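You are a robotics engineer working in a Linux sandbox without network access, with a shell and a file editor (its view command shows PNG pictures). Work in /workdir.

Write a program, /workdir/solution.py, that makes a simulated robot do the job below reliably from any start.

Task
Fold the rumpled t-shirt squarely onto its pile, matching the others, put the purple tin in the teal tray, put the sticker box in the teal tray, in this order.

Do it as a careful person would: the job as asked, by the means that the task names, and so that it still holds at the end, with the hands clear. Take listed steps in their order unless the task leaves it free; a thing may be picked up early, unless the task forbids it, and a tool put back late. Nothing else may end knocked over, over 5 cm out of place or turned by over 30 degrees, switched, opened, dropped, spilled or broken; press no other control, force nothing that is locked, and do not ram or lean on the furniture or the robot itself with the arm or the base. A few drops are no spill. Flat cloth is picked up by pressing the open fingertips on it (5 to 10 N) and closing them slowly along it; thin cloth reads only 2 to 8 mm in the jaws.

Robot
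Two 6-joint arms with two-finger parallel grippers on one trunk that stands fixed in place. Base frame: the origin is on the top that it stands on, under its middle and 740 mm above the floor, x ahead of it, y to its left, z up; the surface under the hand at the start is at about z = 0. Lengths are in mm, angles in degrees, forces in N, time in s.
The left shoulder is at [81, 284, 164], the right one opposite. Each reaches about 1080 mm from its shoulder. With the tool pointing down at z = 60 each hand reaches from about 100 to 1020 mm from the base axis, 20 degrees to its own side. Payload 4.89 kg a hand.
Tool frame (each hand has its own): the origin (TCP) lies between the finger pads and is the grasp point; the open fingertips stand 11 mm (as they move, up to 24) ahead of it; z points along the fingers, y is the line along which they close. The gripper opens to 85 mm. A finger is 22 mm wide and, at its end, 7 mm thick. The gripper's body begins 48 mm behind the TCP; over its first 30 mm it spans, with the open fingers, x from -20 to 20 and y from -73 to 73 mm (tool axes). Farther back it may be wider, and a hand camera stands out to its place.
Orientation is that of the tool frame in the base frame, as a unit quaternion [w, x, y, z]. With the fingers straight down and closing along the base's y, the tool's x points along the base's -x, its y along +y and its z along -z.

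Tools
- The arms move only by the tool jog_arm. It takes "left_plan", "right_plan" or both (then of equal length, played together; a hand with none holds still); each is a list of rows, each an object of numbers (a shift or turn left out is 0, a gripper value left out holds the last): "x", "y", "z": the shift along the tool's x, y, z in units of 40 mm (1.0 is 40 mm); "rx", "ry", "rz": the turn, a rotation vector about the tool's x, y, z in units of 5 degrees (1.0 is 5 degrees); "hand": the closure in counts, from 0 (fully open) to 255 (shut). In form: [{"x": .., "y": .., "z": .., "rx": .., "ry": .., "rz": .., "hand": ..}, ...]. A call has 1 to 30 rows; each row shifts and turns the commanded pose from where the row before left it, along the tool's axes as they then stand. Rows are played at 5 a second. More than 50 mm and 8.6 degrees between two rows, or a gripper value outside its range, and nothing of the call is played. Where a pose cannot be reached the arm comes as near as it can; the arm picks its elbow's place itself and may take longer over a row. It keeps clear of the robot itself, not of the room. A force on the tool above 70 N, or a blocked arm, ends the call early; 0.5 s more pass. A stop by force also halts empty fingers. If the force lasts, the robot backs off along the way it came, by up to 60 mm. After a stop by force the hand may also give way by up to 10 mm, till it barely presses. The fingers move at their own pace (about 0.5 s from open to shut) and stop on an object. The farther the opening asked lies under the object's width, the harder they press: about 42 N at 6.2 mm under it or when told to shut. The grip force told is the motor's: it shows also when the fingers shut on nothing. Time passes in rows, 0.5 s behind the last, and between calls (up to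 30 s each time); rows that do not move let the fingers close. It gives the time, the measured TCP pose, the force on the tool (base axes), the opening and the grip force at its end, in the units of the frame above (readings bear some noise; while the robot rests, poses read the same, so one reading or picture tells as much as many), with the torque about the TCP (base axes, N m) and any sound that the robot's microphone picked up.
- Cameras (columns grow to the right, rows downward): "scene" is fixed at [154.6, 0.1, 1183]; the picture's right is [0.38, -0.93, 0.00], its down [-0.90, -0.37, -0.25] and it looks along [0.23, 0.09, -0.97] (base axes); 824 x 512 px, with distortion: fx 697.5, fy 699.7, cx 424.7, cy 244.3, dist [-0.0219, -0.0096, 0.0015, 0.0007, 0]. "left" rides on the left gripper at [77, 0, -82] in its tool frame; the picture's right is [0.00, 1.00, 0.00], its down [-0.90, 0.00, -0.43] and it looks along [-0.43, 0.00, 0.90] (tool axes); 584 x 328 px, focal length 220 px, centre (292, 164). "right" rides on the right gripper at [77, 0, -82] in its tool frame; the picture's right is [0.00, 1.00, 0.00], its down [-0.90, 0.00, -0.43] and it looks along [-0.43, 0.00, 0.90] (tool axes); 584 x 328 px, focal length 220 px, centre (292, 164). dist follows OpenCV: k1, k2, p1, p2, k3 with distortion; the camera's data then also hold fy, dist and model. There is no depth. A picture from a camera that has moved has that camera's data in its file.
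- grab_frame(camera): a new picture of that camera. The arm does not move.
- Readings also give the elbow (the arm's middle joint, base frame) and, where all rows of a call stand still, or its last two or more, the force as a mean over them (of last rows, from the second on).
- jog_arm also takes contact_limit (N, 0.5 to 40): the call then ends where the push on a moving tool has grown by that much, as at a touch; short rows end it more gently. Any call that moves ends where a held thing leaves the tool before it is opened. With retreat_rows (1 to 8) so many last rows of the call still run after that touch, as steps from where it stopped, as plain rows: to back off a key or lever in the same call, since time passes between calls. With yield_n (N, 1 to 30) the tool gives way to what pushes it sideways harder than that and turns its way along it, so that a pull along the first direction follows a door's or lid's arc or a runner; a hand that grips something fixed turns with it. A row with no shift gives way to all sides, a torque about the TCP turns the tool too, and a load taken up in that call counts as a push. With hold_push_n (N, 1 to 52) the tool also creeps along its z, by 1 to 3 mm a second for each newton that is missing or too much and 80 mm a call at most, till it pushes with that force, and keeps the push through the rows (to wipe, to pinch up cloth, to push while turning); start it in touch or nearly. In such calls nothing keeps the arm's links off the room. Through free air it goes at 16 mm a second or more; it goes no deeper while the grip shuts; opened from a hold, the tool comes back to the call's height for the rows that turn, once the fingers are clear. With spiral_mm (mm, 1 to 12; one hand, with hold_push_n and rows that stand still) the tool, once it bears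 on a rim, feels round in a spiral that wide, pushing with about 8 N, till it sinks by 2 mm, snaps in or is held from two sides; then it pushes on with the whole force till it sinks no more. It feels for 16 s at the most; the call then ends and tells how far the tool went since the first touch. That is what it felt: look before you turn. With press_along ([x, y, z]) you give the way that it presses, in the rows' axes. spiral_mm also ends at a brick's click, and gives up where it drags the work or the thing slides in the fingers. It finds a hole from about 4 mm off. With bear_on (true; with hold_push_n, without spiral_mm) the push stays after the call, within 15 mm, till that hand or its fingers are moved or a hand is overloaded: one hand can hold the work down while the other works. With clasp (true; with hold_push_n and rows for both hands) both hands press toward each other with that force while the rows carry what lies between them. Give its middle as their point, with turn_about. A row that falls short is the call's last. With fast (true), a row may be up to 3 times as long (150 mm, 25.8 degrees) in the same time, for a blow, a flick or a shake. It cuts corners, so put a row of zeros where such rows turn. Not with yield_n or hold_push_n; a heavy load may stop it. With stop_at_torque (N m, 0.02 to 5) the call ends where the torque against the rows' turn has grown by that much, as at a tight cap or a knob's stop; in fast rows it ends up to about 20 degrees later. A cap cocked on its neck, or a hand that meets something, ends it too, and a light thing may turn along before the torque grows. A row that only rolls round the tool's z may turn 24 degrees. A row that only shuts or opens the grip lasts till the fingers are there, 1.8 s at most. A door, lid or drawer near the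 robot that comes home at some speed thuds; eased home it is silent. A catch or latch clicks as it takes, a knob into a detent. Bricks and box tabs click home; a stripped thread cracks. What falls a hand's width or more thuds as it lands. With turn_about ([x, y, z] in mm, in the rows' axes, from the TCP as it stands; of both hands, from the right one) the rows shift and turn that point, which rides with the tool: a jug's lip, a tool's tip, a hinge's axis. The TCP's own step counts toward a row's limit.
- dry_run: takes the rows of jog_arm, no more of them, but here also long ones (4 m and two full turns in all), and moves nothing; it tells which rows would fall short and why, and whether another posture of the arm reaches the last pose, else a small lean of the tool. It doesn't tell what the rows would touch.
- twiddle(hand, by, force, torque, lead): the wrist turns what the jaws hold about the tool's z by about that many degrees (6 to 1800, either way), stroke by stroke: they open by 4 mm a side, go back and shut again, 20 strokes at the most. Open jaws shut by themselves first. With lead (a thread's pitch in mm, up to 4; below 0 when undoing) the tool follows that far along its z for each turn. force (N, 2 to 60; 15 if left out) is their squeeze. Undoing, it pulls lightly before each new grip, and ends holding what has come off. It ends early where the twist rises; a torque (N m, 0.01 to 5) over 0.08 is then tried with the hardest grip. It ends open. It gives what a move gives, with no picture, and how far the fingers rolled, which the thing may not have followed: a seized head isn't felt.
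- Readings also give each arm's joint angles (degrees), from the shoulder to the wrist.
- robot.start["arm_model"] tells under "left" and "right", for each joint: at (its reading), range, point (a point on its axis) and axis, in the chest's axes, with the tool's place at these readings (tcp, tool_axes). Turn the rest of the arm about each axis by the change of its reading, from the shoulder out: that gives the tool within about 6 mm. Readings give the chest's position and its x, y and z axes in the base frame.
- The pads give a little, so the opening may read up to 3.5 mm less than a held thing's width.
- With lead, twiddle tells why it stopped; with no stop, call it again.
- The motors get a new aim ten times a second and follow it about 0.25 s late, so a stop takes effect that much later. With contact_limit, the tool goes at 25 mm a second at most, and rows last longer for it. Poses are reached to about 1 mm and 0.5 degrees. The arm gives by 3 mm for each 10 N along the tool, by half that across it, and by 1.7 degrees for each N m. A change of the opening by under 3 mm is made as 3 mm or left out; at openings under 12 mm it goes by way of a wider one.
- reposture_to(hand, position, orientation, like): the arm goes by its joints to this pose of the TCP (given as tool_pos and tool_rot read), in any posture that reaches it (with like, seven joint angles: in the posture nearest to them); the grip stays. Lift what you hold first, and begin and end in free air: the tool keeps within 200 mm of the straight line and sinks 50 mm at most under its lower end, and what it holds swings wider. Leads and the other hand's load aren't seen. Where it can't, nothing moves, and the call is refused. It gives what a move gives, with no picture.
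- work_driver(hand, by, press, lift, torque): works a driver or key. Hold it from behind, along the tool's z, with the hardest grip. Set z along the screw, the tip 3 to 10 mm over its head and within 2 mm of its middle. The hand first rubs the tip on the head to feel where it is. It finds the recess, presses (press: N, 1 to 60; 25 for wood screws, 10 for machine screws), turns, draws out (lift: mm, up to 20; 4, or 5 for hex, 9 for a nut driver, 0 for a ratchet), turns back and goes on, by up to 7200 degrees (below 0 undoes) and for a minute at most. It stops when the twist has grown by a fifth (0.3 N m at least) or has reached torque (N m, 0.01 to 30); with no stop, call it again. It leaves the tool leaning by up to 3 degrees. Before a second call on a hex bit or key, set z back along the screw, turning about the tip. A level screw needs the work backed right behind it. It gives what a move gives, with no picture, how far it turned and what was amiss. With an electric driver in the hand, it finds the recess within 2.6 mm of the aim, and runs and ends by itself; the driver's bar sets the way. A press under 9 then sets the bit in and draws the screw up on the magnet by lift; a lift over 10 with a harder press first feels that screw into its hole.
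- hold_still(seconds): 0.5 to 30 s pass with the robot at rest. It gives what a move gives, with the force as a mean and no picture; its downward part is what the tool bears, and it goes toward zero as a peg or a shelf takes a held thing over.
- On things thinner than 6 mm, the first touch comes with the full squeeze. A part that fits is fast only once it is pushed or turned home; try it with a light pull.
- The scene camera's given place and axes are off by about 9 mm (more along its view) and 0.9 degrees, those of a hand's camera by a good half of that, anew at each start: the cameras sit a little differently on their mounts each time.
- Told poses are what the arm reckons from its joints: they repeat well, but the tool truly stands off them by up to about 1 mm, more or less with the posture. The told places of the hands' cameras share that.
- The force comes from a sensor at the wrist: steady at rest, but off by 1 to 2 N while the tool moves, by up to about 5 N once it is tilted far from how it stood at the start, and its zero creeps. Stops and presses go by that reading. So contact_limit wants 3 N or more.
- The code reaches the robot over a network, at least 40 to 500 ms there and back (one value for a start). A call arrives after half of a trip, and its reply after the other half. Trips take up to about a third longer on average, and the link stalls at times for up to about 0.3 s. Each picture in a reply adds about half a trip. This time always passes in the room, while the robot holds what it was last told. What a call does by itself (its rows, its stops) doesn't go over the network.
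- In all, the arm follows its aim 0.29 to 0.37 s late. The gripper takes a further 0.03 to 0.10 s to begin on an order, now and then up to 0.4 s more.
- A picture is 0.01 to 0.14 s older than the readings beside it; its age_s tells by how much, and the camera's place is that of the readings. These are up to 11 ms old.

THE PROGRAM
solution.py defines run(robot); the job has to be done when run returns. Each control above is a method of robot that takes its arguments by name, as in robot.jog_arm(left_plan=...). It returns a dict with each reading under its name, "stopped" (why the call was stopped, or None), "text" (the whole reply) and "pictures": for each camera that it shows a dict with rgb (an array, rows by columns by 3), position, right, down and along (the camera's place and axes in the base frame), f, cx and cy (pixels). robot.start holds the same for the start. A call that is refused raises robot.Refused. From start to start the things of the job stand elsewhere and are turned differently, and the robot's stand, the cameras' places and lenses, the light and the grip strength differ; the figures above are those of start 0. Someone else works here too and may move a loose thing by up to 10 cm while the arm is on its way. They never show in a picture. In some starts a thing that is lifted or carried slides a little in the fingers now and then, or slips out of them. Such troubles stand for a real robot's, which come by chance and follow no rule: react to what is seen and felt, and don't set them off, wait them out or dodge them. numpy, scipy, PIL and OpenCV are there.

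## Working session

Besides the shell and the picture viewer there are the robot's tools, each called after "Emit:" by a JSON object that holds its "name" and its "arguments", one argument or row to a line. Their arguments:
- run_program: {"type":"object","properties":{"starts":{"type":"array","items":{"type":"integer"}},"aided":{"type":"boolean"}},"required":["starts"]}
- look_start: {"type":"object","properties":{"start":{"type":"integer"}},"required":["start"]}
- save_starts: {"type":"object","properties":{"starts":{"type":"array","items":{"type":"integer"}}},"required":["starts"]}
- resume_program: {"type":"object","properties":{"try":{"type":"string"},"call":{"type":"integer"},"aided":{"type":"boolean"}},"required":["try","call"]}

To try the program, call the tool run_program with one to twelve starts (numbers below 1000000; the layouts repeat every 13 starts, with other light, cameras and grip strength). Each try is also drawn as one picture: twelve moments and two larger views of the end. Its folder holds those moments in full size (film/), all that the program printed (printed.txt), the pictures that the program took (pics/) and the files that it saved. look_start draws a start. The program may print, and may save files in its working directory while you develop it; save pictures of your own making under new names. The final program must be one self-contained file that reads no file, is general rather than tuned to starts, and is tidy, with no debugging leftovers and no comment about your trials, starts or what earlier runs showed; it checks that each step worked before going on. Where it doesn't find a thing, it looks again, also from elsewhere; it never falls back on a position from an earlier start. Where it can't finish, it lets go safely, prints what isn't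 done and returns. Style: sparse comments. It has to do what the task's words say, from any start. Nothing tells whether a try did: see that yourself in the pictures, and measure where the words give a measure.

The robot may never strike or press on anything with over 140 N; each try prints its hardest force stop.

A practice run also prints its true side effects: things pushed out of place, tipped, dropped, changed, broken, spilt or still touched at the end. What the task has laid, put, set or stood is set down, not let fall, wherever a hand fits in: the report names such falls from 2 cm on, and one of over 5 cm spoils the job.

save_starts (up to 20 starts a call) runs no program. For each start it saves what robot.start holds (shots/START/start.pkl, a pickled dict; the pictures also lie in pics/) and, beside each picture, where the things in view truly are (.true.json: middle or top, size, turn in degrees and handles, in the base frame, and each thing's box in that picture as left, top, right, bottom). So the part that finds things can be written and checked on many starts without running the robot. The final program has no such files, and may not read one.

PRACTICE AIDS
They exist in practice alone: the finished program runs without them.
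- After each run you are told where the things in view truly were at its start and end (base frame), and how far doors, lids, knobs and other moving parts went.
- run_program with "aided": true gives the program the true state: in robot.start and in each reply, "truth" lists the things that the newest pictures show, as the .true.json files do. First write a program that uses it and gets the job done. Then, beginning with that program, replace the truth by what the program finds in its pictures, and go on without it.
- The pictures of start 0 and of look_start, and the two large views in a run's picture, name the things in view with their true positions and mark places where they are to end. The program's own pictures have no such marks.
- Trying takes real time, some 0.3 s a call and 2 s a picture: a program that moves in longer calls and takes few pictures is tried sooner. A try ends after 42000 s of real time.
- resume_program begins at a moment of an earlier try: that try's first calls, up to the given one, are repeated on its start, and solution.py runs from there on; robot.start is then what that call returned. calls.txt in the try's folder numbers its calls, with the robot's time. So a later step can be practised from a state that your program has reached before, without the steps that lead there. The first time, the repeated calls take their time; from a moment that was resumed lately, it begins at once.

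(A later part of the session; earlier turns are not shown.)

View /workdir/pics/v.png

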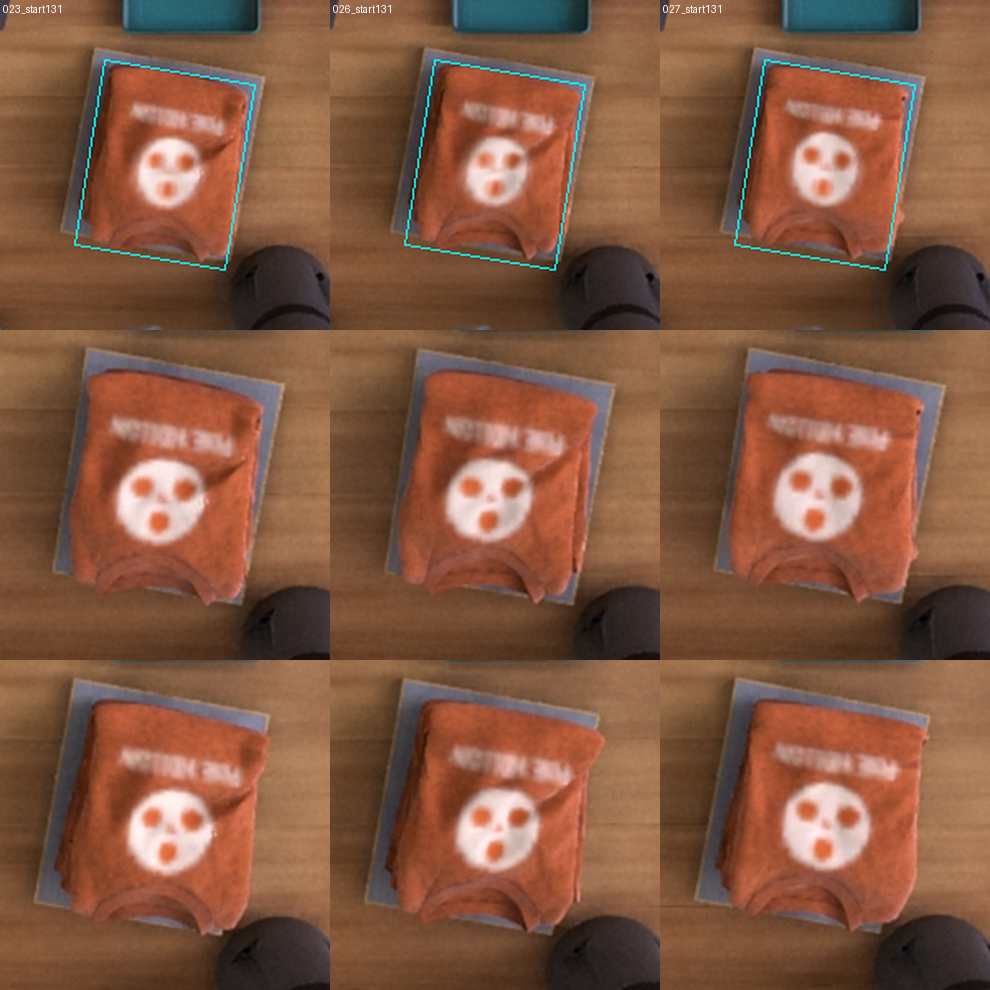

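```bash
cd /workdir && grep -n "packet.length, 20\|46, 6, 9.5" src/*.py; grep -n PATIENCE src/*.py; wc -l src/*; cat dev/final.py; cat dev/e17.py | head -60
```

```text
src/c_cloth.py:118:    half, length, bite = packet.width / 2 - 17, packet.length, 20
src/c_cloth.py:137:    pinch(a, {h: ((p + TIP * R[:, 2])[:2], R) for h, (p, R, _) in hold(fold, 0, before, 0).items()}, 46, 6, 9.5)
src/a_geom.py:19:PATIENCE = 1600  # seconds to spend on the shirt
src/g_unfold.py:91:    for attempt in itertools.takewhile(lambda _: scene.a.last["clock"] < PATIENCE, itertools.count()):
src/y_main.py:9:            if scene.a.last["clock"] > PATIENCE - 200:
   74 src/a_geom.py
  252 src/b_arms.py
  151 src/c_cloth.py
  162 src/d_see.py
  121 src/e_scene.py
   94 src/f_shirt.py
  153 src/g_unfold.py
  115 src/h_fold.py
  124 src/i_items.py
   34 src/y_main.py
 1280 total
"""src parts -> tidy single file without debugging calls."""
import glob, re, sys
parts = [open(p).read().strip('\n') for p in sorted(glob.glob('/workdir/src/[a-y]_*.py'))]
s = '\n\n\n'.join(parts) + '\n'
s = s.replace('''        if "would fall short" in reply["text"]:
            trace("VETO"''', '''            trace("VETO"''')
s = re.sub(r'(?m)^ *(trace|trace_move|keep|keep_scene)\(.*\n', '', s)
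s = s.replace('Arms(Counted(robot))', 'Arms(robot)')
lines = s.split('\n')
for i, l in enumerate(lines):
    if l.rstrip().endswith(' as why:'):
        ind = len(l) - len(l.lstrip()); body = []
        for m in lines[i + 1:]:
            if m.strip() and len(m) - len(m.lstrip()) <= ind: break
            body.append(m)
        if 'why' not in '\n'.join(body): lines[i] = l.replace(' as why', '')
s = '\n'.join(lines)
open(sys.argv[1] if len(sys.argv) > 1 else '/workdir/solution.py', 'w').write(s)


def run(robot):
    a = Arms(Counted(robot))
    scene = load_scene(a, f'/workdir/runs/023_start{START}/scene.pkl')
    keep_scene(scene)
    import glob
    load = lambda tag: [View(*v) for v in pickle.load(open(sorted(glob.glob(f'/workdir/runs/023_start{START}/k*{tag}.pkl'))[-1], 'rb'))]
    log = open(f'/workdir/runs/023_start{START}/log.txt').read()
    axis = bearing(float(log.split('STRIP ')[-1].split()[0]))
    scene.shirt = lambda V=load('shirt'): (lambda share: Shirt(scene.loose_cloth(share)[0], share["grey"] > 0.6, [v.top(3) for v in V]))(shares(V)[0])
    scene.look_at_pile = lambda c: load('pile')
    shirt, packet = measure(scene, axis)
    _, left, right = packet.edges(shirt.points)[0]
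    stack(scene, Rect(packet.at(0, (left + right) / 2), packet.axis, packet.length, left - right))
    del scene.look_at_pile
    trace(neat_on_pile(scene))
```

```bash
cd /workdir && cat src/a_geom.py src/b_arms.py
```

```text
"""Folds the rumpled t-shirt onto its pile, then puts the tin and the sticker box in the tray."""
import copy
import itertools
import math
from functools import partial

import cv2
import numpy as np
from scipy import ndimage as ndi
from scipy.optimize import least_squares
from scipy.spatial.transform import Rotation as Rot

HANDS = ("left", "right")
OTHER = {"left": "right", "right": "left"}
SIDE = {"left": 1, "right": -1}
TIP = 24.0  # shut fingertips, ahead of the TCP
LOW = 30.0  # the height allowed for the tray and the small things
SHORT = 385  # the least length of a shirt that lies spread out
PATIENCE = 1600  # seconds to spend on the shirt


class Trouble(Exception):
    """A step could not be made or did not work."""


class Missed(Trouble):
    """A pinch failed and left the cloth as it lay."""


def vec(*a):
    return np.array(a, float)


def norm(v):
    return float(np.linalg.norm(v))


def unit(v):
    return np.asarray(v, float) / max(norm(v), 1e-9)


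def perp(v):
    return vec(-v[1], v[0])


def heading(v):
    return math.degrees(math.atan2(v[1], v[0]))


def bearing(deg):
    return vec(math.cos(math.radians(deg)), math.sin(math.radians(deg)))


def wrap(deg, period=360):
    return (deg + period / 2) % period - period / 2


def turn(axis, deg):
    return Rot.from_rotvec(unit(axis) * math.radians(deg)).as_matrix()


def down(yaw=0.0, lean=0.0, towards=(1, 0)):
    """Fingers down, turned by yaw about the vertical, their tips leaning towards a direction."""
    return turn((towards[1], -towards[0], 0), lean) @ turn((0, 0, 1), yaw) @ np.diag([-1.0, 1.0, -1.0])


def yaw_of(R):
    return heading(vec(R[1, 1] - R[0, 0], -R[1, 0] - R[0, 1]))


def angle_between(R, S):
    return math.degrees(math.acos(np.clip((np.trace(R.T @ S) - 1) / 2, -1, 1)))


class Chain:
    """One arm's kinematics and bulk, from the model that the robot tells."""

    def __init__(self, start, hand):
        m = start["arm_model"][hand]
        axes, origin = np.array(start["chest axes"], float).T, np.array(start["chest position"], float)
        self.used = [i for i, a in enumerate(m["axis"]) if norm(a) > 0.5]
        self.at = np.array(m["at"], float)[self.used]
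        self.range = np.array(m["range"], float)[self.used] + (3, -3)
        self.range[2] = np.clip(self.range[2], -157.5, 157.5)  # beyond this the forearm meets the upper arm
        self.point = np.array(m["point"], float)[self.used] @ axes.T + origin
        self.axis = np.array([unit(a) for a in np.array(m["axis"], float)[self.used] @ axes.T])
        self.tcp = axes @ np.array(m["tcp"], float) + origin
        self.rot = axes @ np.array(m["tool_axes"], float).T
        self.base = self.point[0]

    def forward(self, q):
        R, t, points, axes = np.eye(3), np.zeros(3), [], []
        turns = Rot.from_rotvec(self.axis * np.radians(q - self.at)[:, None]).as_matrix()
        for p, a, S in zip(self.point, self.axis, turns):
            points.append(R @ p + t)
            axes.append(R @ a)
            R, t = R @ S, t + R @ (p - S @ p)
        return R @ self.tcp + t, R @ self.rot, np.array(points), np.array(axes)

    def solve(self, p, R, q):
        for _ in range(20):
            tcp, S, points, axes = self.forward(q)
            e = np.concatenate([p - tcp, 300 * Rot.from_matrix(R @ S.T).as_rotvec()])
            if norm(e) < 1:
                return q
            J = np.concatenate([np.cross(axes, tcp - points), 300 * axes], 1).T
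            dq = np.degrees(J.T @ np.linalg.solve(J @ J.T + 100 * np.eye(6), e))
            q = np.clip(q + dq * min(1, 20 / np.abs(dq).max()), *self.range.T)
        return None

    def spheres(self, q, gap):
        """Centres and radii of spheres that cover the arm, from the shoulder to the hand."""
        tcp, R, P, _ = self.forward(q)
        x, y, z = R.T
        inward, wrist, half = unit(P[1] - P[0]), tcp - 242 * z, 28 + 0.4 * gap
        links = [(P[0], P[1] + 15 * inward, 66, 3), (P[1], P[2] + 131 * inward, 56, 8), (P[2] + 146 * inward, P[2], 60, 3),
                 (P[2], P[3], 48, 9), (P[3], P[4] + 10 * inward, 46, 4), (P[4], wrist, 46, 3), (wrist - 10 * z, tcp - 110 * z, 44, 5),
                 (tcp + 45 * x - 95 * z, tcp + 80 * x - 90 * z, 28, 2), (tcp - 65 * z - half * y, tcp - 65 * z + half * y, 22, 4),
                 (tcp + 10 * z - gap / 2 * y, tcp + 10 * z + gap / 2 * y, 14, 3)]
        return (np.concatenate([np.linspace(a, b, n) for a, b, _, n in links]),
                np.concatenate([np.full(n, r) for _, _, r, n in links]))

    def stretch(self, p, R):
        """The distance from the shoulder to the first wrist joint at this pose."""
        wrist = p - 242 * R[:, 2] - self.base
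        out = math.sqrt(max(norm(wrist[:2]) ** 2 - 133 ** 2, 0))
        ahead = bearing(heading(wrist) + np.sign(self.base[1]) * math.degrees(math.atan2(133, out)))
        along, up = unit((R[:2, 2] @ ahead, R[2, 2]))
        return math.hypot(out + 100 * up, wrist[2] - 100 * along)

    def reach_lean(self, p):
        """The least lean of the fingers, outwards or inwards, that keeps the elbow within its range at this place."""
        out = p[:2] - self.base[:2]
        lean = np.radians(np.arange(-20, 90.0, 0.25))
        r = np.sqrt(np.maximum((norm(out) - 242 * np.sin(lean)) ** 2 - 133 ** 2, 0)) - 100 * np.cos(lean)
        span = np.hypot(r, p[2] + 242 * np.cos(lean) - 100 * np.sin(lean) - self.base[2])
        cost = np.abs(lean) + np.abs(span - np.clip(span, 175, 775))
        return turn((out[1], -out[0], 0), math.degrees(lean[np.argmin(cost)]))


class Arms:
    """Moves the hands along checked paths. A copy without a robot rehearses the same moves."""

    def __init__(self, robot):
        self.robot = robot
        self.chain = {h: Chain(robot.start, h) for h in HANDS}
        self.height = lambda xy: np.zeros(len(xy))
        self.aim, self.joints, self.opening, self.track = {}, {}, {}, []
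        self.leeway = 10  # taken off the margins between the robot's own parts, which it guards by itself too
        self.note(robot.start, HANDS)

    def note(self, reply, sync=()):
        self.last = reply
        for h in HANDS:
            w, x, y, z = reply[h + "_tool_rot"]
            if h in sync:
                self.aim[h] = vec(*reply[h + "_tool_pos"]), Rot.from_quat([x, y, z, w]).as_matrix()
            self.joints[h] = vec(*reply[h + "_joint angles"])[self.chain[h].used]
            self.opening[h] = reply[h + "_finger_gap"]

    def pos(self, h):
        return self.aim[h][0].copy()

    def force(self, h):
        return vec(*self.last[h + "_contact_force"]) if self.robot else np.zeros(3)

    def grip(self, h):
        return self.last[h + "_gripper_force"] if self.robot else 40.0

    def holds(self, h):
        return not self.robot or self.opening[h] > 0.4

    def can(self, action, leeway=0):
        ghost = copy.copy(self)
        ghost.robot, ghost.track, ghost.leeway = None, [], leeway
        ghost.aim, ghost.joints, ghost.opening = dict(self.aim), dict(self.joints), dict(self.opening)
        try:
            action(ghost)
        except Trouble as why:
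            trace("cannot", why)
            return False
        return not self.robot or self.robot_can(ghost.track)

    def robot_can(self, track):
        """Asks the robot about the last pose of each rehearsed move and about the tightest ones on the way."""
        poses, room = zip(*sum(track, []))
        ends = set(np.cumsum([len(move) for move in track][:20]) - 1) | {len(poses) - 1}
        stretches = np.array_split(range(len(poses)), min(30 - len(ends), len(poses)))
        picks = sorted(ends | {min(stretch, key=lambda i: room[i]) for stretch in stretches})
        try:
            reply = self.robot.dry_run(**{h + "_plan": self.rows(h, [poses[i][h] for i in picks]) for h in HANDS})
        except self.robot.Refused as why:
            trace("dry refused", why)
            return True
        if "would fall short" in reply["text"]:
            trace("VETO", reply["text"][:300], [[ii(poses[i][h][0]) for h in HANDS] for i in picks])
        return "would fall short" not in reply["text"]

    def choose(self, actions):
        """The first of these actions that passes its rehearsal."""
        for leeway, action in itertools.product(sorted({0, self.leeway}), actions):
            if self.can(action, leeway):
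                return action
        raise Trouble("no way to reach it")

    def first(self, actions):
        return self.choose(actions)(self)

    def clearance(self, bulk):
        """The room to spare between the robot's own parts, and towards the things on the table."""
        (c, r), (d, s) = bulk["left"], bulk["right"]
        own, room = {"the other arm": (np.linalg.norm(c[:, None] - d, axis=2) - r[:, None] - s).min() - 30}, {}
        for h, (c, r) in bulk.items():
            own[h + " arm's own links"] = (np.linalg.norm(c[:14, None] - c[23:], axis=2) - r[:14, None] - r[23:]).min() - 5
            own["the base, " + h] = (np.linalg.norm(c[23:] - self.chain[h].base * (1, 1, 0.3), axis=1) - r[23:]).min() - 85
            own["the mast, " + h] = (np.hypot(c[:, 0], c[:, 1]) - r).min() - 32
            rim = c[:, None, :2] + 0.7 * r[:, None, None] * vec((0, 0), (1, 0), (-1, 0), (0, 1), (0, -1))
            top = self.height(rim.reshape(-1, 2)).reshape(-1, 5).max(1)
            above = c[:, 2] - r - top
            room["things on the table, " + h] = above[:-3].min() - 4
            room["things at the fingers, " + h] = np.where(top[-3:] > 0, above[-3:], 50).min() + 7
        return room | {what: spare + self.leeway for what, spare in own.items()}, min(own.values())

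    def check(self, paths):
        joints, opening = dict(self.joints), dict(self.opening)
        bulk = {h: self.chain[h].spheres(joints[h], opening[h]) for h in HANDS}
        before, stray, tightest = self.clearance(bulk)[0], 8 if self.robot else 0, []
        for row in zip(*paths.values()):
            for h, (p, R, gap) in zip(paths, row):
                q = self.chain[h].solve(p, R, joints[h])
                if q is None or np.abs(q - joints[h]).max() > 35:
                    raise Trouble(f"the {h} hand cannot reach {np.round(p)}")
                joints[h], opening[h] = q, opening[h] if gap is None else gap
                bulk[h] = self.chain[h].spheres(q, opening[h])
            room, least = self.clearance(bulk)
            tightest.append(least)
            for what in room:
                if room[what] < min(0, before[what] - 3) - stray:
                    raise Trouble(f"too near {what} at {np.round(row[0][0])}")
        return joints, opening, tightest

    def rows(self, h, poses):
        p, R = self.aim[h]
        out = []
        for q, S, gap in poses:
            values = *(R.T @ (q - p) / 40), *np.degrees(Rot.from_matrix(R.T @ S).as_rotvec()) / 5
            out.append(dict(zip(("x", "y", "z", "rx", "ry", "rz"), map(float, values))))
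            if gap is not None:
                out[-1]["hand"] = float(np.clip(255 * (1 - gap / 85), 0, 255))
            p, R = q, S
        return out

    def play(self, paths, **options):
        """Returns False where a contact limit ended the move."""
        joints, opening, tightest = self.check(paths)
        if not self.robot:
            self.joints, self.opening = joints, opening
            poses = [{h: (*self.aim[h], None) for h in HANDS} | dict(zip(paths, row)) for row in zip(*paths.values())]
            self.track.append(list(zip(poses, tightest)))
            self.aim.update({h: path[-1][:2] for h, path in paths.items()})
            return True
        for i in range(0, len(next(iter(paths.values()))), 30):
            part = {h: path[i:i + 30] for h, path in paths.items()}
            try:
                reply = self.robot.jog_arm(**{h + "_plan": self.rows(h, p) for h, p in part.items()}, **options)
            except self.robot.Refused as why:
                raise Trouble(f"move refused: {why}")
            self.aim.update({h: p[-1][:2] for h, p in part.items()})
            pushed = part if "hold_push_n" in options else ()
            astray = [h for h in part if h not in pushed and norm(self.aim[h][0] - reply[h + "_tool_pos"]) > 15]
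            self.note(reply, HANDS if reply["stopped"] else astray or pushed)
            trace_move(self, part, options)
            if reply["stopped"] and "contact_limit" in options:
                return False
            if reply["stopped"] or astray:
                raise Trouble(reply["stopped"] or "a hand fell short")
        return True

    def path(self, legs, step, spin, ease, reach):
        """A leg is {hand: (position, rotation, gap)}; what is None or left out stays."""
        hands = [h for h in HANDS if any(h in leg for leg in legs)]
        lean = {h: self.chain[h].reach_lean if reach else lambda p: np.eye(3) for h in hands}
        now = {h: (self.aim[h][0], lean[h](self.aim[h][0]).T @ self.aim[h][1]) for h in hands}
        paths = {h: [] for h in hands}
        for leg in legs:
            goal = {}
            for h in hands:
                (p, R), (q, S, gap) = now[h], (tuple(leg.get(h, ())) + (None,) * 3)[:3]
                q, S = p if q is None else vec(*q), R if S is None else S
                goal[h] = q, S, self.swing(h, p, R, q, S), gap

            def at(h, s):
                (p, R), (q, _, (roll, tilt), gap) = now[h], goal[h]
                place = p + (q - p) * s
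                return place, lean[h](place) @ Rot.from_rotvec(tilt * s).as_matrix() @ R @ turn((0, 0, 1), roll * s), gap

            grid = np.linspace(0, 1, 17)
            cost = np.zeros(len(grid) - 1)
            for h in hands:
                fine = [at(h, s) for s in grid]
                cost = np.maximum(cost, [max(norm(b[0] - a[0]) / step, angle_between(a[1], b[1]) / spin) for a, b in zip(fine, fine[1:])])
            total = np.concatenate([[0], np.cumsum(cost + 1e-6)])
            n = max(1, math.ceil(total[-1] - 1e-3))
            pace = np.concatenate([[0.33, 0.67], np.ones(max(n - 2, 0)), [0.67, 0.33]]) if ease else np.ones(n)
            for s in np.interp(np.cumsum(pace) / pace.sum() * total[-1], total, grid):
                for h in hands:
                    paths[h].append(at(h, s))
            now = {h: goal[h][:2] for h in hands}
        return paths

    def swing(self, h, p, R, q, S):
        """Splits a turn into a tilt and a roll that stays within the last joint's range."""
        axis = np.cross(R[:, 2], S[:, 2])
        tilt = unit(axis) * math.atan2(norm(axis), R[:, 2] @ S[:, 2])
        rest = (Rot.from_rotvec(tilt).as_matrix() @ R).T @ S
        roll = heading(rest[:, 0])
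        if abs(roll) > 60:
            out = [heading(v[:2] - self.chain[h].base[:2]) + SIDE[h] * 15 for v in (p, q)]
            yaw = [wrap(yaw_of(M) - o) + o for M, o in zip((R, S), out)]
            roll += 360 * round((yaw[0] - yaw[1] - roll) / 360)
        return roll, tilt

    def move(self, *legs, step=45.0, spin=7.5, ease=False, reach=True, **options):
        return self.play(self.path(legs, step, spin, ease, reach), **options)
```

```bash
cd /workdir && cat src/c_cloth.py src/d_see.py
```

```text
def tip_at(p, R, gap=None):
    return vec(*p) - TIP * R[:, 2], R, gap


def rise(a, hands, z):
    low = [h for h in hands if a.pos(h)[2] < z - 5]
    if low:
        a.first([lambda a, lean=lean: a.move({h: ((*a.pos(h)[:2], z), None if lean else down(yaw_of(a.aim[h][1]))) for h in low})
                 for lean in (True, False)])


def park(a, h):
    place = vec(400, 285, 470) if h == "left" else vec(430, -430, 450)
    if norm(a.pos(h) - place) > 20:
        rise(a, [h], 170)
        a.move({h: (place, down(), 30)})


def travel(a, goals):
    """Takes hands to poses over the table, with the idle one out of the way."""
    rise(a, HANDS, 150)
    over = {h: ((*p[:2], max(p[2], 150)), R, gap) for h, (p, R, gap) in goals.items()}
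    idle = [h for h in HANDS if h not in goals]
    ways = [[over]] if idle else [[over], *([{h: over[h]} for h in order] for order in (HANDS, HANDS[::-1]))]

    def go(a, parked, way):
        for h in parked:
            park(a, h)
        a.move(*way, goals)

    a.first([partial(go, parked=parked, way=way) for parked in (idle, HANDS, HANDS[::-1]) for way in ways])


def pinch(a, spots, gap=26, z=0.0, push=7.0):
    """Presses open fingertips on the cloth at {hand: (xy, rotation)} and closes them slowly."""
    touch = {h: tip_at((*xy, z + 9 + 11 * abs(R[2, 0])), a.chain[h].reach_lean(vec(*xy, z + 33)) @ R)[0] for h, (xy, R) in spots.items()}
    travel(a, {h: (touch[h] + (0, 0, 70), R, gap) for h, (xy, R) in spots.items()})
    gaps, hands = [gap, gap, *np.linspace(gap, 13, int((gap - 13) / 6) + 1), 0], list(spots)
    for force in (push, 9.5):
        a.move({h: (touch[h] + (0, 0, 20), None, gap) for h in hands})
        if not a.move({h: (touch[h],) for h in hands}, step=10, contact_limit=12):
            break
        a.play({h: [(*a.aim[h], g) for g in gaps] for h in hands}, hold_push_n=force)
        hands = [h for h in hands if not a.holds(h)]
        if not hands:
            return
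    release(a, spots, gap)
    raise Missed("the cloth could not be pinched")


def held(a, hands):
    if not all(a.holds(h) for h in hands):
        raise Trouble("no cloth in the fingers")


def release(a, hands, gap=22, back=32, reach=True):
    a.move({h: (None, None, gap) for h in hands})
    clear = {h: a.pos(h) - back * a.aim[h][1][:, 2] + (0, 0, 8) for h in hands}
    a.move({h: (clear[h],) for h in hands}, {h: (clear[h] + (0, 0, 45),) for h in hands}, reach=reach)


def trail(a, hands, start, end, height, swing=0.0, span=0.0):
    """Lifts the held cloth till it hangs, draws it taut between two hands and trails it out from start to end."""
    first, last, way = a.pos(hands[0])[:2], a.pos(hands[-1])[:2], unit(end - start)
    centre, apart, before = (first + last) / 2, max(norm(first - last) - 20, 0), heading(first - last)
    yaw = {h: yaw_of(a.aim[h][1]) for h in hands}

    def hold(xy, z, share=1.0):
        return {h: ((*(xy + SIDE[h] * apart / 2 * bearing(before + share * swing)), z), down(yaw[h] + share * swing)) for h in hands}

    def pull():
        a.move(hold(start, height), {}, {})
        return (a.force("right") - a.force("left"))[:2] @ bearing(before + swing)

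    steps = np.linspace(0, 1, 2 + int(abs(swing) / 20))[1:]
    a.move(hold(centre, 0.6 * height, 0), *[hold(centre + (start - centre) * s, height * min(0.8 + s, 1), s) for s in steps])
    slack = pull()
    while apart < span:
        apart = min(apart + 14, span) if a.robot else span
        if pull() - slack > min(4.5, *(0.9 * a.grip(h) for h in hands)):
            break
    held(a, hands)
    laying = [hold(start, height - 20), hold(start + 70 * way, height - 90), hold(end - 80 * way, 76), hold(end, 50)]
    apart = max(apart - 12, 0)  # taut cloth would spring back from the hand that opens first
    a.move(*laying, hold(end, 48))
    held(a, hands)
    release(a, hands, 30)


def lay_by_two(a, grips, way, height, span, gap=26):
    """Pinches at {hand: xy} and trails the cloth out; returns where the hands let go.

    The way is a start, an end and the heading from the right hand to the left one.
    """
    start, end, after = way
    before = heading(grips["left"] - grips["right"])
    swing = wrap(after - before)
    natural = {h: heading(p - a.chain[h].base[:2]) + 15 * SIDE[h] - swing / 2 for h, p in grips.items()}
    pinch(a, {h: (p, down(natural[h] + wrap(before - natural[h], 180))) for h, p in grips.items()}, gap)
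    trail(a, HANDS, start, end, height, swing, span)
    return [a.pos(h)[:2] for h in HANDS]


def fold_over(a, moves, lean, z=0.0, gap=26, land=14):
    """Pinches at the starts of {hand: (start, end, yaw)} and turns the cloth over to the ends, keeping hold."""
    pinch(a, {h: (p, down(yaw)) for h, (p, q, yaw) in moves.items()}, gap, z)
    n = 6 + int(max(norm(q - p) for p, q, _ in moves.values()) / 70)
    legs = []
    for s in np.linspace(0, 1, n + 1)[1:]:
        legs.append({h: tip_at((*(p + (q - p) * (1 - math.cos(s * math.pi)) / 2),
                                z + 4 + 0.35 * norm(q - p) * math.sin(s * math.pi) + (land - 4) * s), down(yaw, lean * s, p - q))
                     for h, (p, q, yaw) in moves.items()})
    a.move(*legs)


def carry_to_pile(a, packet, pile, splay, pitch, dodge):
    """Lifts the packet by the corners of its fold and lays it, turned over, from the pile's collar end on."""
    half, length, bite = packet.width / 2 - 17, packet.length, 20

    def hold(centre, z, yaw, share, aside=0):
        axis, leg = bearing(yaw), {}
        for h in HANDS:
            tip = *(centre + (SIDE[h] * half - 0.2 * splay[h]) * perp(axis)), z
            for angle in np.arange(share * pitch[h], -25, -2.0):
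                leg[h] = tip_at(tip, turn((*perp(axis), 0), angle) @ turn((*axis, 0), -splay[h] - aside * (h == "right")) @ down(yaw - 90 * SIDE[h]))
                if a.chain[h].stretch(*leg[h][:2]) < 788:
                    break
        return leg

    def follow(*keys, step):
        keys = np.array([(*centre, *rest) for centre, *rest in keys])
        fine = np.concatenate([np.linspace(p, q, math.ceil(norm((q - p)[:3]) / step) + 1)[1:] for p, q in zip(keys, keys[1:])])
        a.move(*[hold(k[:2], *k[2:]) for k in fine], step=step + 8, reach=False)
        held(a, HANDS)

    fold, before, after = packet.centre - packet.axis * (length / 2 - bite), heading(packet.axis), heading(pile.axis)
    pinch(a, {h: ((p + TIP * R[:, 2])[:2], R) for h, (p, R, _) in hold(fold, 0, before, 0).items()}, 46, 6, 9.5)
    high, collar = pile.top + length + 17, pile.at(2 - length / 2, 1)
    lifted = fold + packet.axis * 70, high, before, 0, 0
    near = collar + pile.axis * 45 + perp(pile.axis) * 25, high, after, 0.9, 0.7 * dodge
    over = collar, high - 8, after, 1, dodge
    follow(*[(fold + packet.axis * x, z, before, 0, 0) for x, z in ((0, 10), (10, 70), (40, 160))], lifted, step=35)
    follow(lifted, near, step=32)
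    follow(near, over, step=12)
    a.move(*[{h: () for h in HANDS}] * 3, reach=False)
    laying = [(0, length - 13, 1, dodge), (18, length - 33, 1, dodge), (95, length - 105, 0.9, 0),
              (length - 65, 55, 0.8, -20), (length - bite, 19, 0.7, -35)]  # ends with both corners tipped outwards
    follow(over, *[(collar + pile.axis * x, pile.top + z, after, *rest) for x, z, *rest in laying], step=25)
    release(a, HANDS, 30, reach=False)


# Top views share one grid: rows run towards the robot, columns to its right.
CORNER, CELL, SHAPE = vec(900, 900), 2.0, (480, 900)
GRID = CORNER - CELL * np.moveaxis(np.indices(SHAPE), 0, -1)

# Colours as log(red / green) and log(green / blue), less those of the table.
TINTS = {"table": [(0, 0)], "cloth": [(0.33, 0.04), (0.27, -0.09)], "grey": [(-0.27, -0.45)],
         "purple tin": [(0, -0.78)], "sticker box": [(-0.48, -0.78)], "teal tray": [(-1.0, -0.48)]}


def disc(mm):
    return cv2.getStructuringElement(cv2.MORPH_ELLIPSE, (2 * round(mm / CELL) + 1,) * 2)


def grown(mask, mm):
    return (cv2.dilate if mm > 0 else cv2.erode)(mask.astype(np.uint8), disc(abs(mm))) > 0


def opened(mask, mm):
    return grown(grown(mask, -mm), mm)


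def closed(mask, mm):
    return grown(grown(mask, mm), -mm)


def blobs(mask, least=0):
    """The connected parts of a mask with at least this area in square mm, the largest first."""
    _, labels, stats, _ = cv2.connectedComponentsWithStats(mask.astype(np.uint8))
    area = stats[1:, cv2.CC_STAT_AREA] * CELL ** 2
    return [labels == i + 1 for i in np.argsort(-area)[:12] if area[i] >= least]


def filled(points):
    hull = cv2.convexHull(np.round((CORNER - points) / CELL)[:, ::-1].astype(np.int32))
    return cv2.fillConvexPoly(np.zeros(SHAPE, np.uint8), hull, 1) > 0


def sample(image, xy, order=0):
    return ndi.map_coordinates(image, ((CORNER - xy) / CELL).T, order=order, mode="nearest")


class Rect:
    def __init__(self, centre, axis, length, width, top=0.0):
        self.centre, self.axis, self.length, self.width, self.top = centre, axis, length, width, top

    @classmethod
    def around(cls, mask):
        centre, (w, h), angle = cv2.minAreaRect(GRID[mask].astype(np.float32))
        return cls(vec(*centre), bearing(angle + 90 * (h > w)), max(w, h) + CELL, min(w, h) + CELL)

    @classmethod
    def along(cls, points, axis):
        frame = np.array([axis, perp(axis)])
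        local = points @ frame.T
        return cls((local.max(0) + local.min(0)) / 2 @ frame, axis, *np.ptp(local, axis=0) + CELL)

    def edges(self, points):
        """Rows of how far along, with the left and the right edge there, short of the rounded ends."""
        along, across = self.local(points).T
        rows = [(x, across[np.abs(along - x) < 10]) for x in np.linspace(22 - self.length / 2, self.length / 2 - 50, 7)]
        return np.array([(x, y.max(initial=0) + 1, y.min(initial=0) - 1) for x, y in rows])

    def local(self, xy):
        return (xy - self.centre) @ np.stack([self.axis, perp(self.axis)], 1)

    def at(self, along, across):
        return self.centre + along * self.axis + across * perp(self.axis)

    def mask(self, margin=0.0):
        return (np.abs(self.local(GRID)) < vec(self.length, self.width) / 2 + margin).all(-1)


class View:
    """A hand camera's picture; mount is the correction of the camera's turn and place."""

    def __init__(self, picture, hand, mount=np.zeros(6)):
        self.picture, self.hand, self.mount = picture, hand, mount
        self.logs = np.log(cv2.GaussianBlur(picture["rgb"].astype(np.float32), (0, 0), 0.7) + 4)
        self.tint = -np.diff(self.logs, axis=2)
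        self.glare = np.clip((np.exp(self.logs[..., 0]) - 228) / 26, 0, 1)  # red is clipped here
        wood = self.tint[(np.abs(self.tint - (0.33, 0.44)) < (0.13, 0.2)).all(2) & (self.logs[..., 1] > 3.8) & (self.glare == 0)]
        self.tint -= np.median(wood, 0) if len(wood) > 500 else vec(0.33, 0.44)
        self.tint[..., 0] += 0.11 * self.glare
        self.free = self.past_fingers()

    def frame(self, mount=None):
        mount = self.mount if mount is None else mount
        axes = np.array([self.picture[k] for k in ("right", "down", "along")], float).T
        return vec(*self.picture["position"]) + axes @ mount[3:], axes @ Rot.from_rotvec(np.radians(mount[:3])).as_matrix()

    def pixels(self, points, mount=None):
        origin, axes = self.frame(mount)
        p, d = self.picture, (points - origin) @ axes
        x, y = np.moveaxis(d[..., :2] / np.maximum(d[..., 2:], 1e-3), -1, 0)
        if p.get("dist") is not None:
            k1, k2, p1, p2, k3 = p["dist"]
            r2 = np.minimum(x * x + y * y, 2.5)
            k = 1 + r2 * (k1 + r2 * (k2 + r2 * k3))
            x, y = x * k + 2 * p1 * x * y + p2 * (r2 + 2 * x * x), y * k + p1 * (r2 + 2 * y * y) + 2 * p2 * x * y
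        return np.stack([p["cx"] + p["f"] * x, p["cy"] + p.get("fy", p["f"]) * y], -1)

    def past_fingers(self):
        """The pixels that the hand's own open fingers leave free."""
        p, free = self.picture, np.ones(self.logs.shape[:2], np.uint8)
        for side in (1, -1):
            outline = vec((0.36, 0.12), (0.62, 0.14), (0.9, 0.4), (2, 0.8), (2, 1), (0, 1), (0, 0.6), (0.34, 0.57)) * (side, 1)
            cv2.fillPoly(free, [np.round(outline * p["f"] + (p["cx"], p["cy"])).astype(np.int32)], 0)
        return free

    def top(self, z=0.0):
        return Top(self, z)


class Top:
    """A view redrawn from straight above, as if all lay at height z."""

    def __init__(self, view, z):
        uv = view.pixels(np.dstack([GRID, np.full(SHAPE, z)])).astype(np.float32)
        self.seen = cv2.remap(view.free, uv, None, cv2.INTER_NEAREST) > 0
        self.tint = cv2.remap(view.tint, uv, None, cv2.INTER_LINEAR)
        self.light = cv2.remap(view.logs[..., 1], uv, None, cv2.INTER_LINEAR)
        nearest = np.argmin([np.min([((self.tint - t) ** 2).sum(2) for t in np.float32(tints)], 0) for tints in TINTS.values()], 0)
        self.has = {name: (nearest == i) & self.seen for i, name in enumerate(TINTS)}
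        self.trust = self.seen - 0.8 * self.has["table"] * cv2.remap(view.glare, uv, None, cv2.INTER_LINEAR)


def calibrate(views, table):
    """Finds how the cameras sit on their mounts from the table's grain in overlapping views."""
    grain, good = [], []
    for view in views:
        top = view.top()
        bare = grown(top.has["table"] & table & (np.linalg.norm(GRID - view.frame()[0][:2], axis=2) < 520), -5).astype(np.float32)
        blur = [cv2.GaussianBlur(top.light * bare, (0, 0), s) / (cv2.GaussianBlur(bare, (0, 0), s) + 1e-3) for s in (1, 5)]
        grain.append(np.clip(blur[0] - blur[1], -0.06, 0.06) * bare)
        good.append(cv2.blur(bare, (41, 41)) > 0.85)
    pairs, steps = [], np.moveaxis(np.mgrid[-10:11, -10:11], 0, -1)
    for i, j in itertools.combinations(range(len(views)), 2):
        found = []
        for r, c in np.argwhere((good[i] & good[j])[30:-30:25, 30:-30:25]) * 25 + 30:
            score = cv2.matchTemplate(grain[j][r - 30:r + 31, c - 30:c + 31], grain[i][r - 20:r + 21, c - 20:c + 21], cv2.TM_CCOEFF_NORMED)
            if score.max() > 0.6:
                weight = np.exp((score - score.max()) * 25)[..., None]
                shift = (steps * weight).sum((0, 1)) / weight.sum()
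                spread = np.einsum("abi,abj->ij", (steps - shift) * weight, steps - shift) / weight.sum() * CELL ** 2
                value, axes = np.linalg.eigh(spread)
                found.append((GRID[r, c], GRID[r, c] - shift * CELL, (axes / (0.5 + value / 4)).T))
        if found:
            pairs.append((i, j, *map(np.array, zip(*found))))

    def moved(view, xy, mounts):
        (p, R), (q, S) = view.frame(), view.frame(mounts[HANDS.index(view.hand)])
        rays = (np.c_[xy, np.zeros(len(xy))] - p) @ R @ S.T
        return q[:2] - rays[:, :2] * q[2] / rays[:, 2:]

    def misfit(x):
        mounts = x.reshape(2, 6)
        apart = [np.einsum("nij,nj->ni", w, moved(views[i], p, mounts) - moved(views[j], q, mounts)).ravel() for i, j, p, q, w in pairs]
        return np.concatenate([*apart, (mounts / (0.3, 0.3, 0.3, 3, 3, 3)).ravel()])

    return dict(zip(HANDS, least_squares(misfit, np.zeros(12), loss="soft_l1", x_scale="jac").x.reshape(2, 6)))
```

```bash
cd /workdir && cat src/e_scene.py src/f_shirt.py src/y_main.py
```

```text
def mean_of(tops, layer):
    return sum(layer(top) * top.trust for top in tops) / np.maximum(sum(top.trust for top in tops), 0.01)


def shares(views, z=0.0):
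    """For each colour, the share of the views that show it at each place; and where any view sees."""
    tops = [view.top(z) for view in views]
    return {name: mean_of(tops, lambda top: top.has[name]) for name in TINTS}, np.any([top.seen for top in tops], 0)


def find_table(views):
    bare = blobs(opened(shares(views)[0]["table"] > 0.5, 8))[0]
    x, y = GRID[..., 0], GRID[..., 1]
    far = np.median(np.where(bare, x, 0).max(0)[np.abs(y[0]) < 300])
    rows = (x[:, 0] > far - 300) & (x[:, 0] < far - 20)
    left, right = np.median(np.where(bare, y, 0).max(1)[rows]), np.median(np.where(bare, y, 0).min(1)[rows])
    return (x > 0) & (x < far - 3) & (y < left - 3) & (y > right + 3)


def print_height(views, points):
    """The height at which the views agree best about the print on the cloth."""
    def spread(z):
        where = np.c_[points, np.full(len(points), z)]
        return np.std([ndi.map_coordinates(view.tint[..., 0], view.pixels(where).T[::-1], order=1) for view in views], 0).mean()

    return min(np.arange(10.0, 130, 2), key=spread)


def pile_outline(views, near, z):
    cloth = (shares(views, z)[0]["cloth"] > 0.6) & near
    return opened(ndi.binary_fill_holes(closed(cloth, 6)), 6)


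class Scene:
    """What stands where on the table."""

    def __init__(self, a):
        self.a, self.mounts = a, dict.fromkeys(HANDS, np.zeros(6))
        views = []
        for shift in (0, -60, -120):
            for x, y, z, yaw in ((520, 250, 430, 90), (500, 240, 430, 0), (290, 250, 480, 0), (520, 200, 430, -90)):
                views += self.look({h: (vec(x, SIDE[h] * y + shift, z), down(SIDE[h] * yaw), 85) for h in HANDS})
            if self.survey(views):
                return
        raise Trouble("the pile was not found")

    def view(self, h):
        return View(self.a.robot.grab_frame(camera=h)["pictures"][h], h, self.mounts[h])

    def look(self, poses):
        travel(self.a, poses)
        return [self.view(h) for h in poses]

    def look_at_pile(self, centre):
        return [self.look({"right": (vec(*(centre + (155, side)), 340), down(0, 30, (-1, 0)), 85)})[0] for side in (-70, 70)]

    def survey(self, views):
        self.table = find_table(views)
        for _ in range(2):
            self.mounts = calibrate(views, self.table)
            for view in views:
                view.mount = self.mounts[view.hand]
        share, seen = shares(views)
        cloths = [filled(GRID[part]) for part in blobs(closed(opened((share["cloth"] > 0.4) & self.table, 6), 8), 12000)]
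        board = [(share["grey"] > 0.4)[grown(part, 16) & ~part].mean() for part in cloths]
        if max(board, default=0) < 0.15:
            return False
        patch = cloths.pop(int(np.argmax(board)))
        things = grown(self.table, -10) & seen & opened(share["table"] < 0.3, 6) & (GRID[..., 0] > 135)
        for part in cloths:
            things &= ~grown(part, 30)
        self.heights = LOW * (grown(things, 12) & ~grown(patch, 40) | things)
        for part in blobs(things & ~grown(patch, 60) & (share["grey"] > 0.4), 20000):
            self.heights[filled(GRID[part])] = 92
        self.a.height = lambda xy: sample(self.heights, xy)
        self.seen_at = {name: GRID[part].mean(0) for name in ("purple tin", "sticker box", "teal tray")
                        for part in blobs(opened((share[name] > 0.4) & self.table, 4), 500)[:1]}
        self.plan_room(GRID[patch].mean(0)[1])
        return self.find_pile(patch)

    def plan_room(self, beside):
        """Finds the free lane beside the pile, and the line in it on which the shirt is folded."""
        x, y = GRID[:, 0, 0], GRID[0, :, 1]
        self.far = GRID[self.table][:, 0].max()
        free = (self.table & (self.heights == 0))[(x > 150) & (x < self.far - 40)].all(0)
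        lanes, count = ndi.label(free)
        lane = y[lanes == 1 + np.argmax([(lanes == i + 1).sum() for i in range(count)])]
        self.right, self.left = lane.min(), lane.max()
        by_sleeve = GRID[(self.heights > 0) & (GRID[..., 0] > 440) & (GRID[..., 1] < self.right), 1].max(initial=-1000)
        self.middle = max(min(0.0, self.left - 265), self.right + 172, by_sleeve + 208)

    def find_pile(self, patch):
        """The pile's top becomes a rectangle whose axis runs from the collar to the fold."""
        views = self.look_at_pile(GRID[patch].mean(0))
        top = print_height(views, GRID[grown(patch, -30)])
        parts = blobs(pile_outline(views, grown(patch, 45) & self.table, top - 8), 25000)
        if not parts:
            return False
        mark = grown(parts[0], -15) & (shares(views, top)[0]["cloth"] < 0.4)
        if not mark.any():
            return False
        self.pile = Rect.around(parts[0])
        self.pile.axis, self.pile.top = self.pile.axis * np.sign(self.pile.local(GRID[mark])[:, 0].mean()), top
        self.heights[self.pile.mask(5)] = top
        keep("pile", views)
        return True

    def loose_cloth(self, share):
        return blobs(closed(opened((share["cloth"] > 0.6) & self.table & ~self.pile.mask(18), 4), 5), 11000)[:1]

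    def shirt(self):
        """Looks at the free lane with both hands, from further places where the shirt isn't wholly seen."""
        views = []
        for x, y, half in ((450, 0, 145), (350, -100, 115), (570, 40, 145), (450, -280, 145)):
            views += self.look({h: (vec(x, min(self.middle + y, 120) + SIDE[h] * half, 440), down(-90 * SIDE[h]), 85) for h in HANDS})
            share, seen = shares(views)
            for part in self.loose_cloth(share):
                if seen[grown(part, 10)].all():
                    keep("shirt", views)
                    return Shirt(part, share["grey"] > 0.6, [view.top(3) for view in views])
        return None
class Shirt:
    """The shirt's outline on the table, with how pale and how creased it looks at each place."""

    def __init__(self, cloth, white, tops):
        self.mask = blobs(ndi.binary_fill_holes(closed(cloth | opened(white & filled(GRID[cloth]), 4), 4)))[0]
        self.points = GRID[self.mask]
        self.centre, self.area = self.points.mean(0), len(self.points) * CELL ** 2
        line = max(cv2.findContours(self.mask.astype(np.uint8), cv2.RETR_EXTERNAL, cv2.CHAIN_APPROX_NONE)[0], key=len)
        self.outline = CORNER - CELL * line[:, 0, ::-1]
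        self.corners = CORNER - CELL * cv2.approxPolyDP(cv2.convexHull(line), 2.0, True)[:, 0, ::-1]
        red = mean_of(tops, lambda top: ndi.gaussian_filter(top.tint[..., 0], 1))
        self.pale = np.median(red[self.mask]) - red > 0.12
        self.creased = mean_of(tops, lambda top: np.abs(ndi.gaussian_filter(top.light, 1.5) - ndi.gaussian_filter(top.light, 6))) > 0.07

    def covers(self, origin, u, v, us, vs):
        points = origin + np.array(list(itertools.product(us, vs))) @ np.array([u, v])
        return sample(self.mask.astype(np.uint8), points).mean()

    def around(self, place, radius):
        return self.points[np.linalg.norm(self.points - place, axis=1) < radius]

    def tip(self, way, among=None):
        points = self.outline if among is None else among
        reach = points @ unit(way)
        return points[reach > reach.max() - 1.5].mean(0)

    def farthest(self, place):
        return self.tip(self.outline[np.argmax(np.linalg.norm(self.outline - place, axis=1))] - place)

    def inside(self, tip, depth=19):
        """A place to pinch, a little way in from a point of the outline."""
        return tip + depth * unit(self.around(tip, depth + 26).mean(0) - tip)

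    def end_near(self, place):
        """The shirt's end next to where a hand let go of it."""
        nearest = self.outline[np.argmin(np.linalg.norm(self.outline - place, axis=1))]
        return self.tip(place - self.centre, self.around(nearest, 45))

    def away_from(self, ends):
        """The direction from the line between two places towards the shirt's middle."""
        across = perp(unit(ends[1] - ends[0]))
        return across if (self.centre - ends[0]) @ across > 0 else -across

    def depths(self, hem):
        return (self.outline - hem[0]) @ self.away_from(hem)

    def sleeves(self, hem):
        upper = self.outline[self.depths(hem) > 0.55 * self.depths(hem).max()]
        return [self.tip(side * perp(self.away_from(hem)), upper) for side in (1, -1)]

    def edge_near(self, place, outward):
        """Where the cloth ends on the line from a place outwards."""
        near = self.around(place, 40) - place
        return place + outward * (near[np.abs(near @ perp(outward)) < 8] @ outward).max(initial=-10)

    def hem(self):
        """The two ends of a straight edge about as long as the hem, with square corners; the body lies to the right of their line."""
        best, found = 1.76, None
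        for p, q in itertools.permutations(self.corners, 2):
            size, u = norm(q - p), unit(q - p)
            v = -perp(u)
            if 245 < size < 345 and (self.centre - p) @ v > 0:
                along, deep = np.linspace(20, size - 20, 15), np.linspace(25, 190, 9)
                free = 1 - max(self.covers(p, u, v, along, (-24,)), *(self.covers(p, u, v, (x,), deep) for x in (-32, size + 32)))
                score = min(self.covers(p, u, v, half, deep) for half in (along[:3], along, along[-3:])) + free - abs(size - 318) / 1000
                ends = score > best and (self.tip(-u - v, self.around(p, 45)), self.tip(u - v, self.around(q, 45)))
                if ends and self.unbroken(*ends):
                    best, found = score, ends
        return found

    def unbroken(self, p, q):
        """Tells a hem from the shirt's side, which is longer and has the notch of the armpit."""
        size, u = norm(q - p), unit(q - p)
        return 258 < size < 336 and self.covers(p, u, -perp(u), np.linspace(20, size - 20, 40), (22,)) == 1

    def face_up(self, hem):
        chest = Rect((hem[0] + hem[1]) / 2 + 225 * self.away_from(hem), self.away_from(hem), 76, 150)
        return (self.pale & chest.mask() & grown(self.mask, -6)).sum() * CELL ** 2 > 120

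    def spread(self, hem, slack):
        """The body's frame, from the middle of the hem to that of the neck, where the shirt lies flat."""
        foot, axis = (hem[0] + hem[1]) / 2, self.away_from(hem)
        body = Rect(foot, axis, 0, norm(hem[1] - hem[0]))
        local = body.local(self.points)
        body.length = local[np.abs(local[:, 1]) < 100, 0].max()
        top = local[(local[:, 0] > body.length - 24) & (np.abs(local[:, 1]) < 130), 1]
        neck = (top.max() + top.min()) / 2
        body.axis = unit(body.at(body.length, neck) - foot)
        full = self.covers(foot, body.axis, perp(body.axis), np.linspace(15, body.length - 60, 30), np.linspace(-140, 140, 20))
        sleeves = min(local[:, 1].max(), -local[:, 1].min())
        creased = self.creased[Rect(body.at(150, 0), body.axis, 265, 250).mask()].mean()
        trace("spread", ii(foot), round(heading(body.axis), 1), "L", round(body.length), "W", round(body.width), "neck", round(neck), "full", round(full, 3), "sleeves", round(sleeves), "creased", round(creased, 3), "slack", slack)
        whole = body.length > SHORT and body.width > 294 - 8 * slack and full > 0.975 and sleeves > 168 - 10 * slack
        return body if whole and np.ptp(top) < 225 and abs(neck) < 35 + 10 * slack and creased < 0.21 + 0.1 * slack else None
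def shirt_onto_pile(scene):
    stage, ends = "heap", []
    while True:
        shirt, body = unfold(scene, stage, ends)
        try:
            stack(scene, fold(scene, shirt, body))
            if neat_on_pile(scene):
                break
            if scene.a.last["clock"] > PATIENCE - 200:
                print("Not done: the t-shirt lies on its pile, but not squarely.")
                break
            stage, ends = "piled", []
        except Trouble as why:
            trace("TROUBLE", why)
            stage, ends = let_go(scene) or ("folded", [])
    scene.heights[scene.heights <= LOW] = 0
    scene.heights[scene.pile.mask(10)] = scene.pile.top + 35


def run(robot):
    a = Arms(Counted(robot))
    steps = {"fold the t-shirt onto its pile": shirt_onto_pile,
             "put the purple tin in the teal tray": partial(put_in_tray, name="purple tin"),
             "put the sticker box in the teal tray": partial(put_in_tray, name="sticker box", beside="purple tin")}
    try:
        scene = Scene(a)
        trace("SCENE", scene.pile.centre, heading(scene.pile.axis), scene.pile.length, scene.pile.width, scene.pile.top, "lane", scene.right, scene.left, scene.middle, scene.seen_at)
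        keep_scene(scene)
        for step in list(steps):
            steps[step](scene)
            del steps[step]
        rise(a, HANDS, 300)
    except Trouble as why:
        print(f"Not done: {'; '.join(steps)} ({why}).")
```

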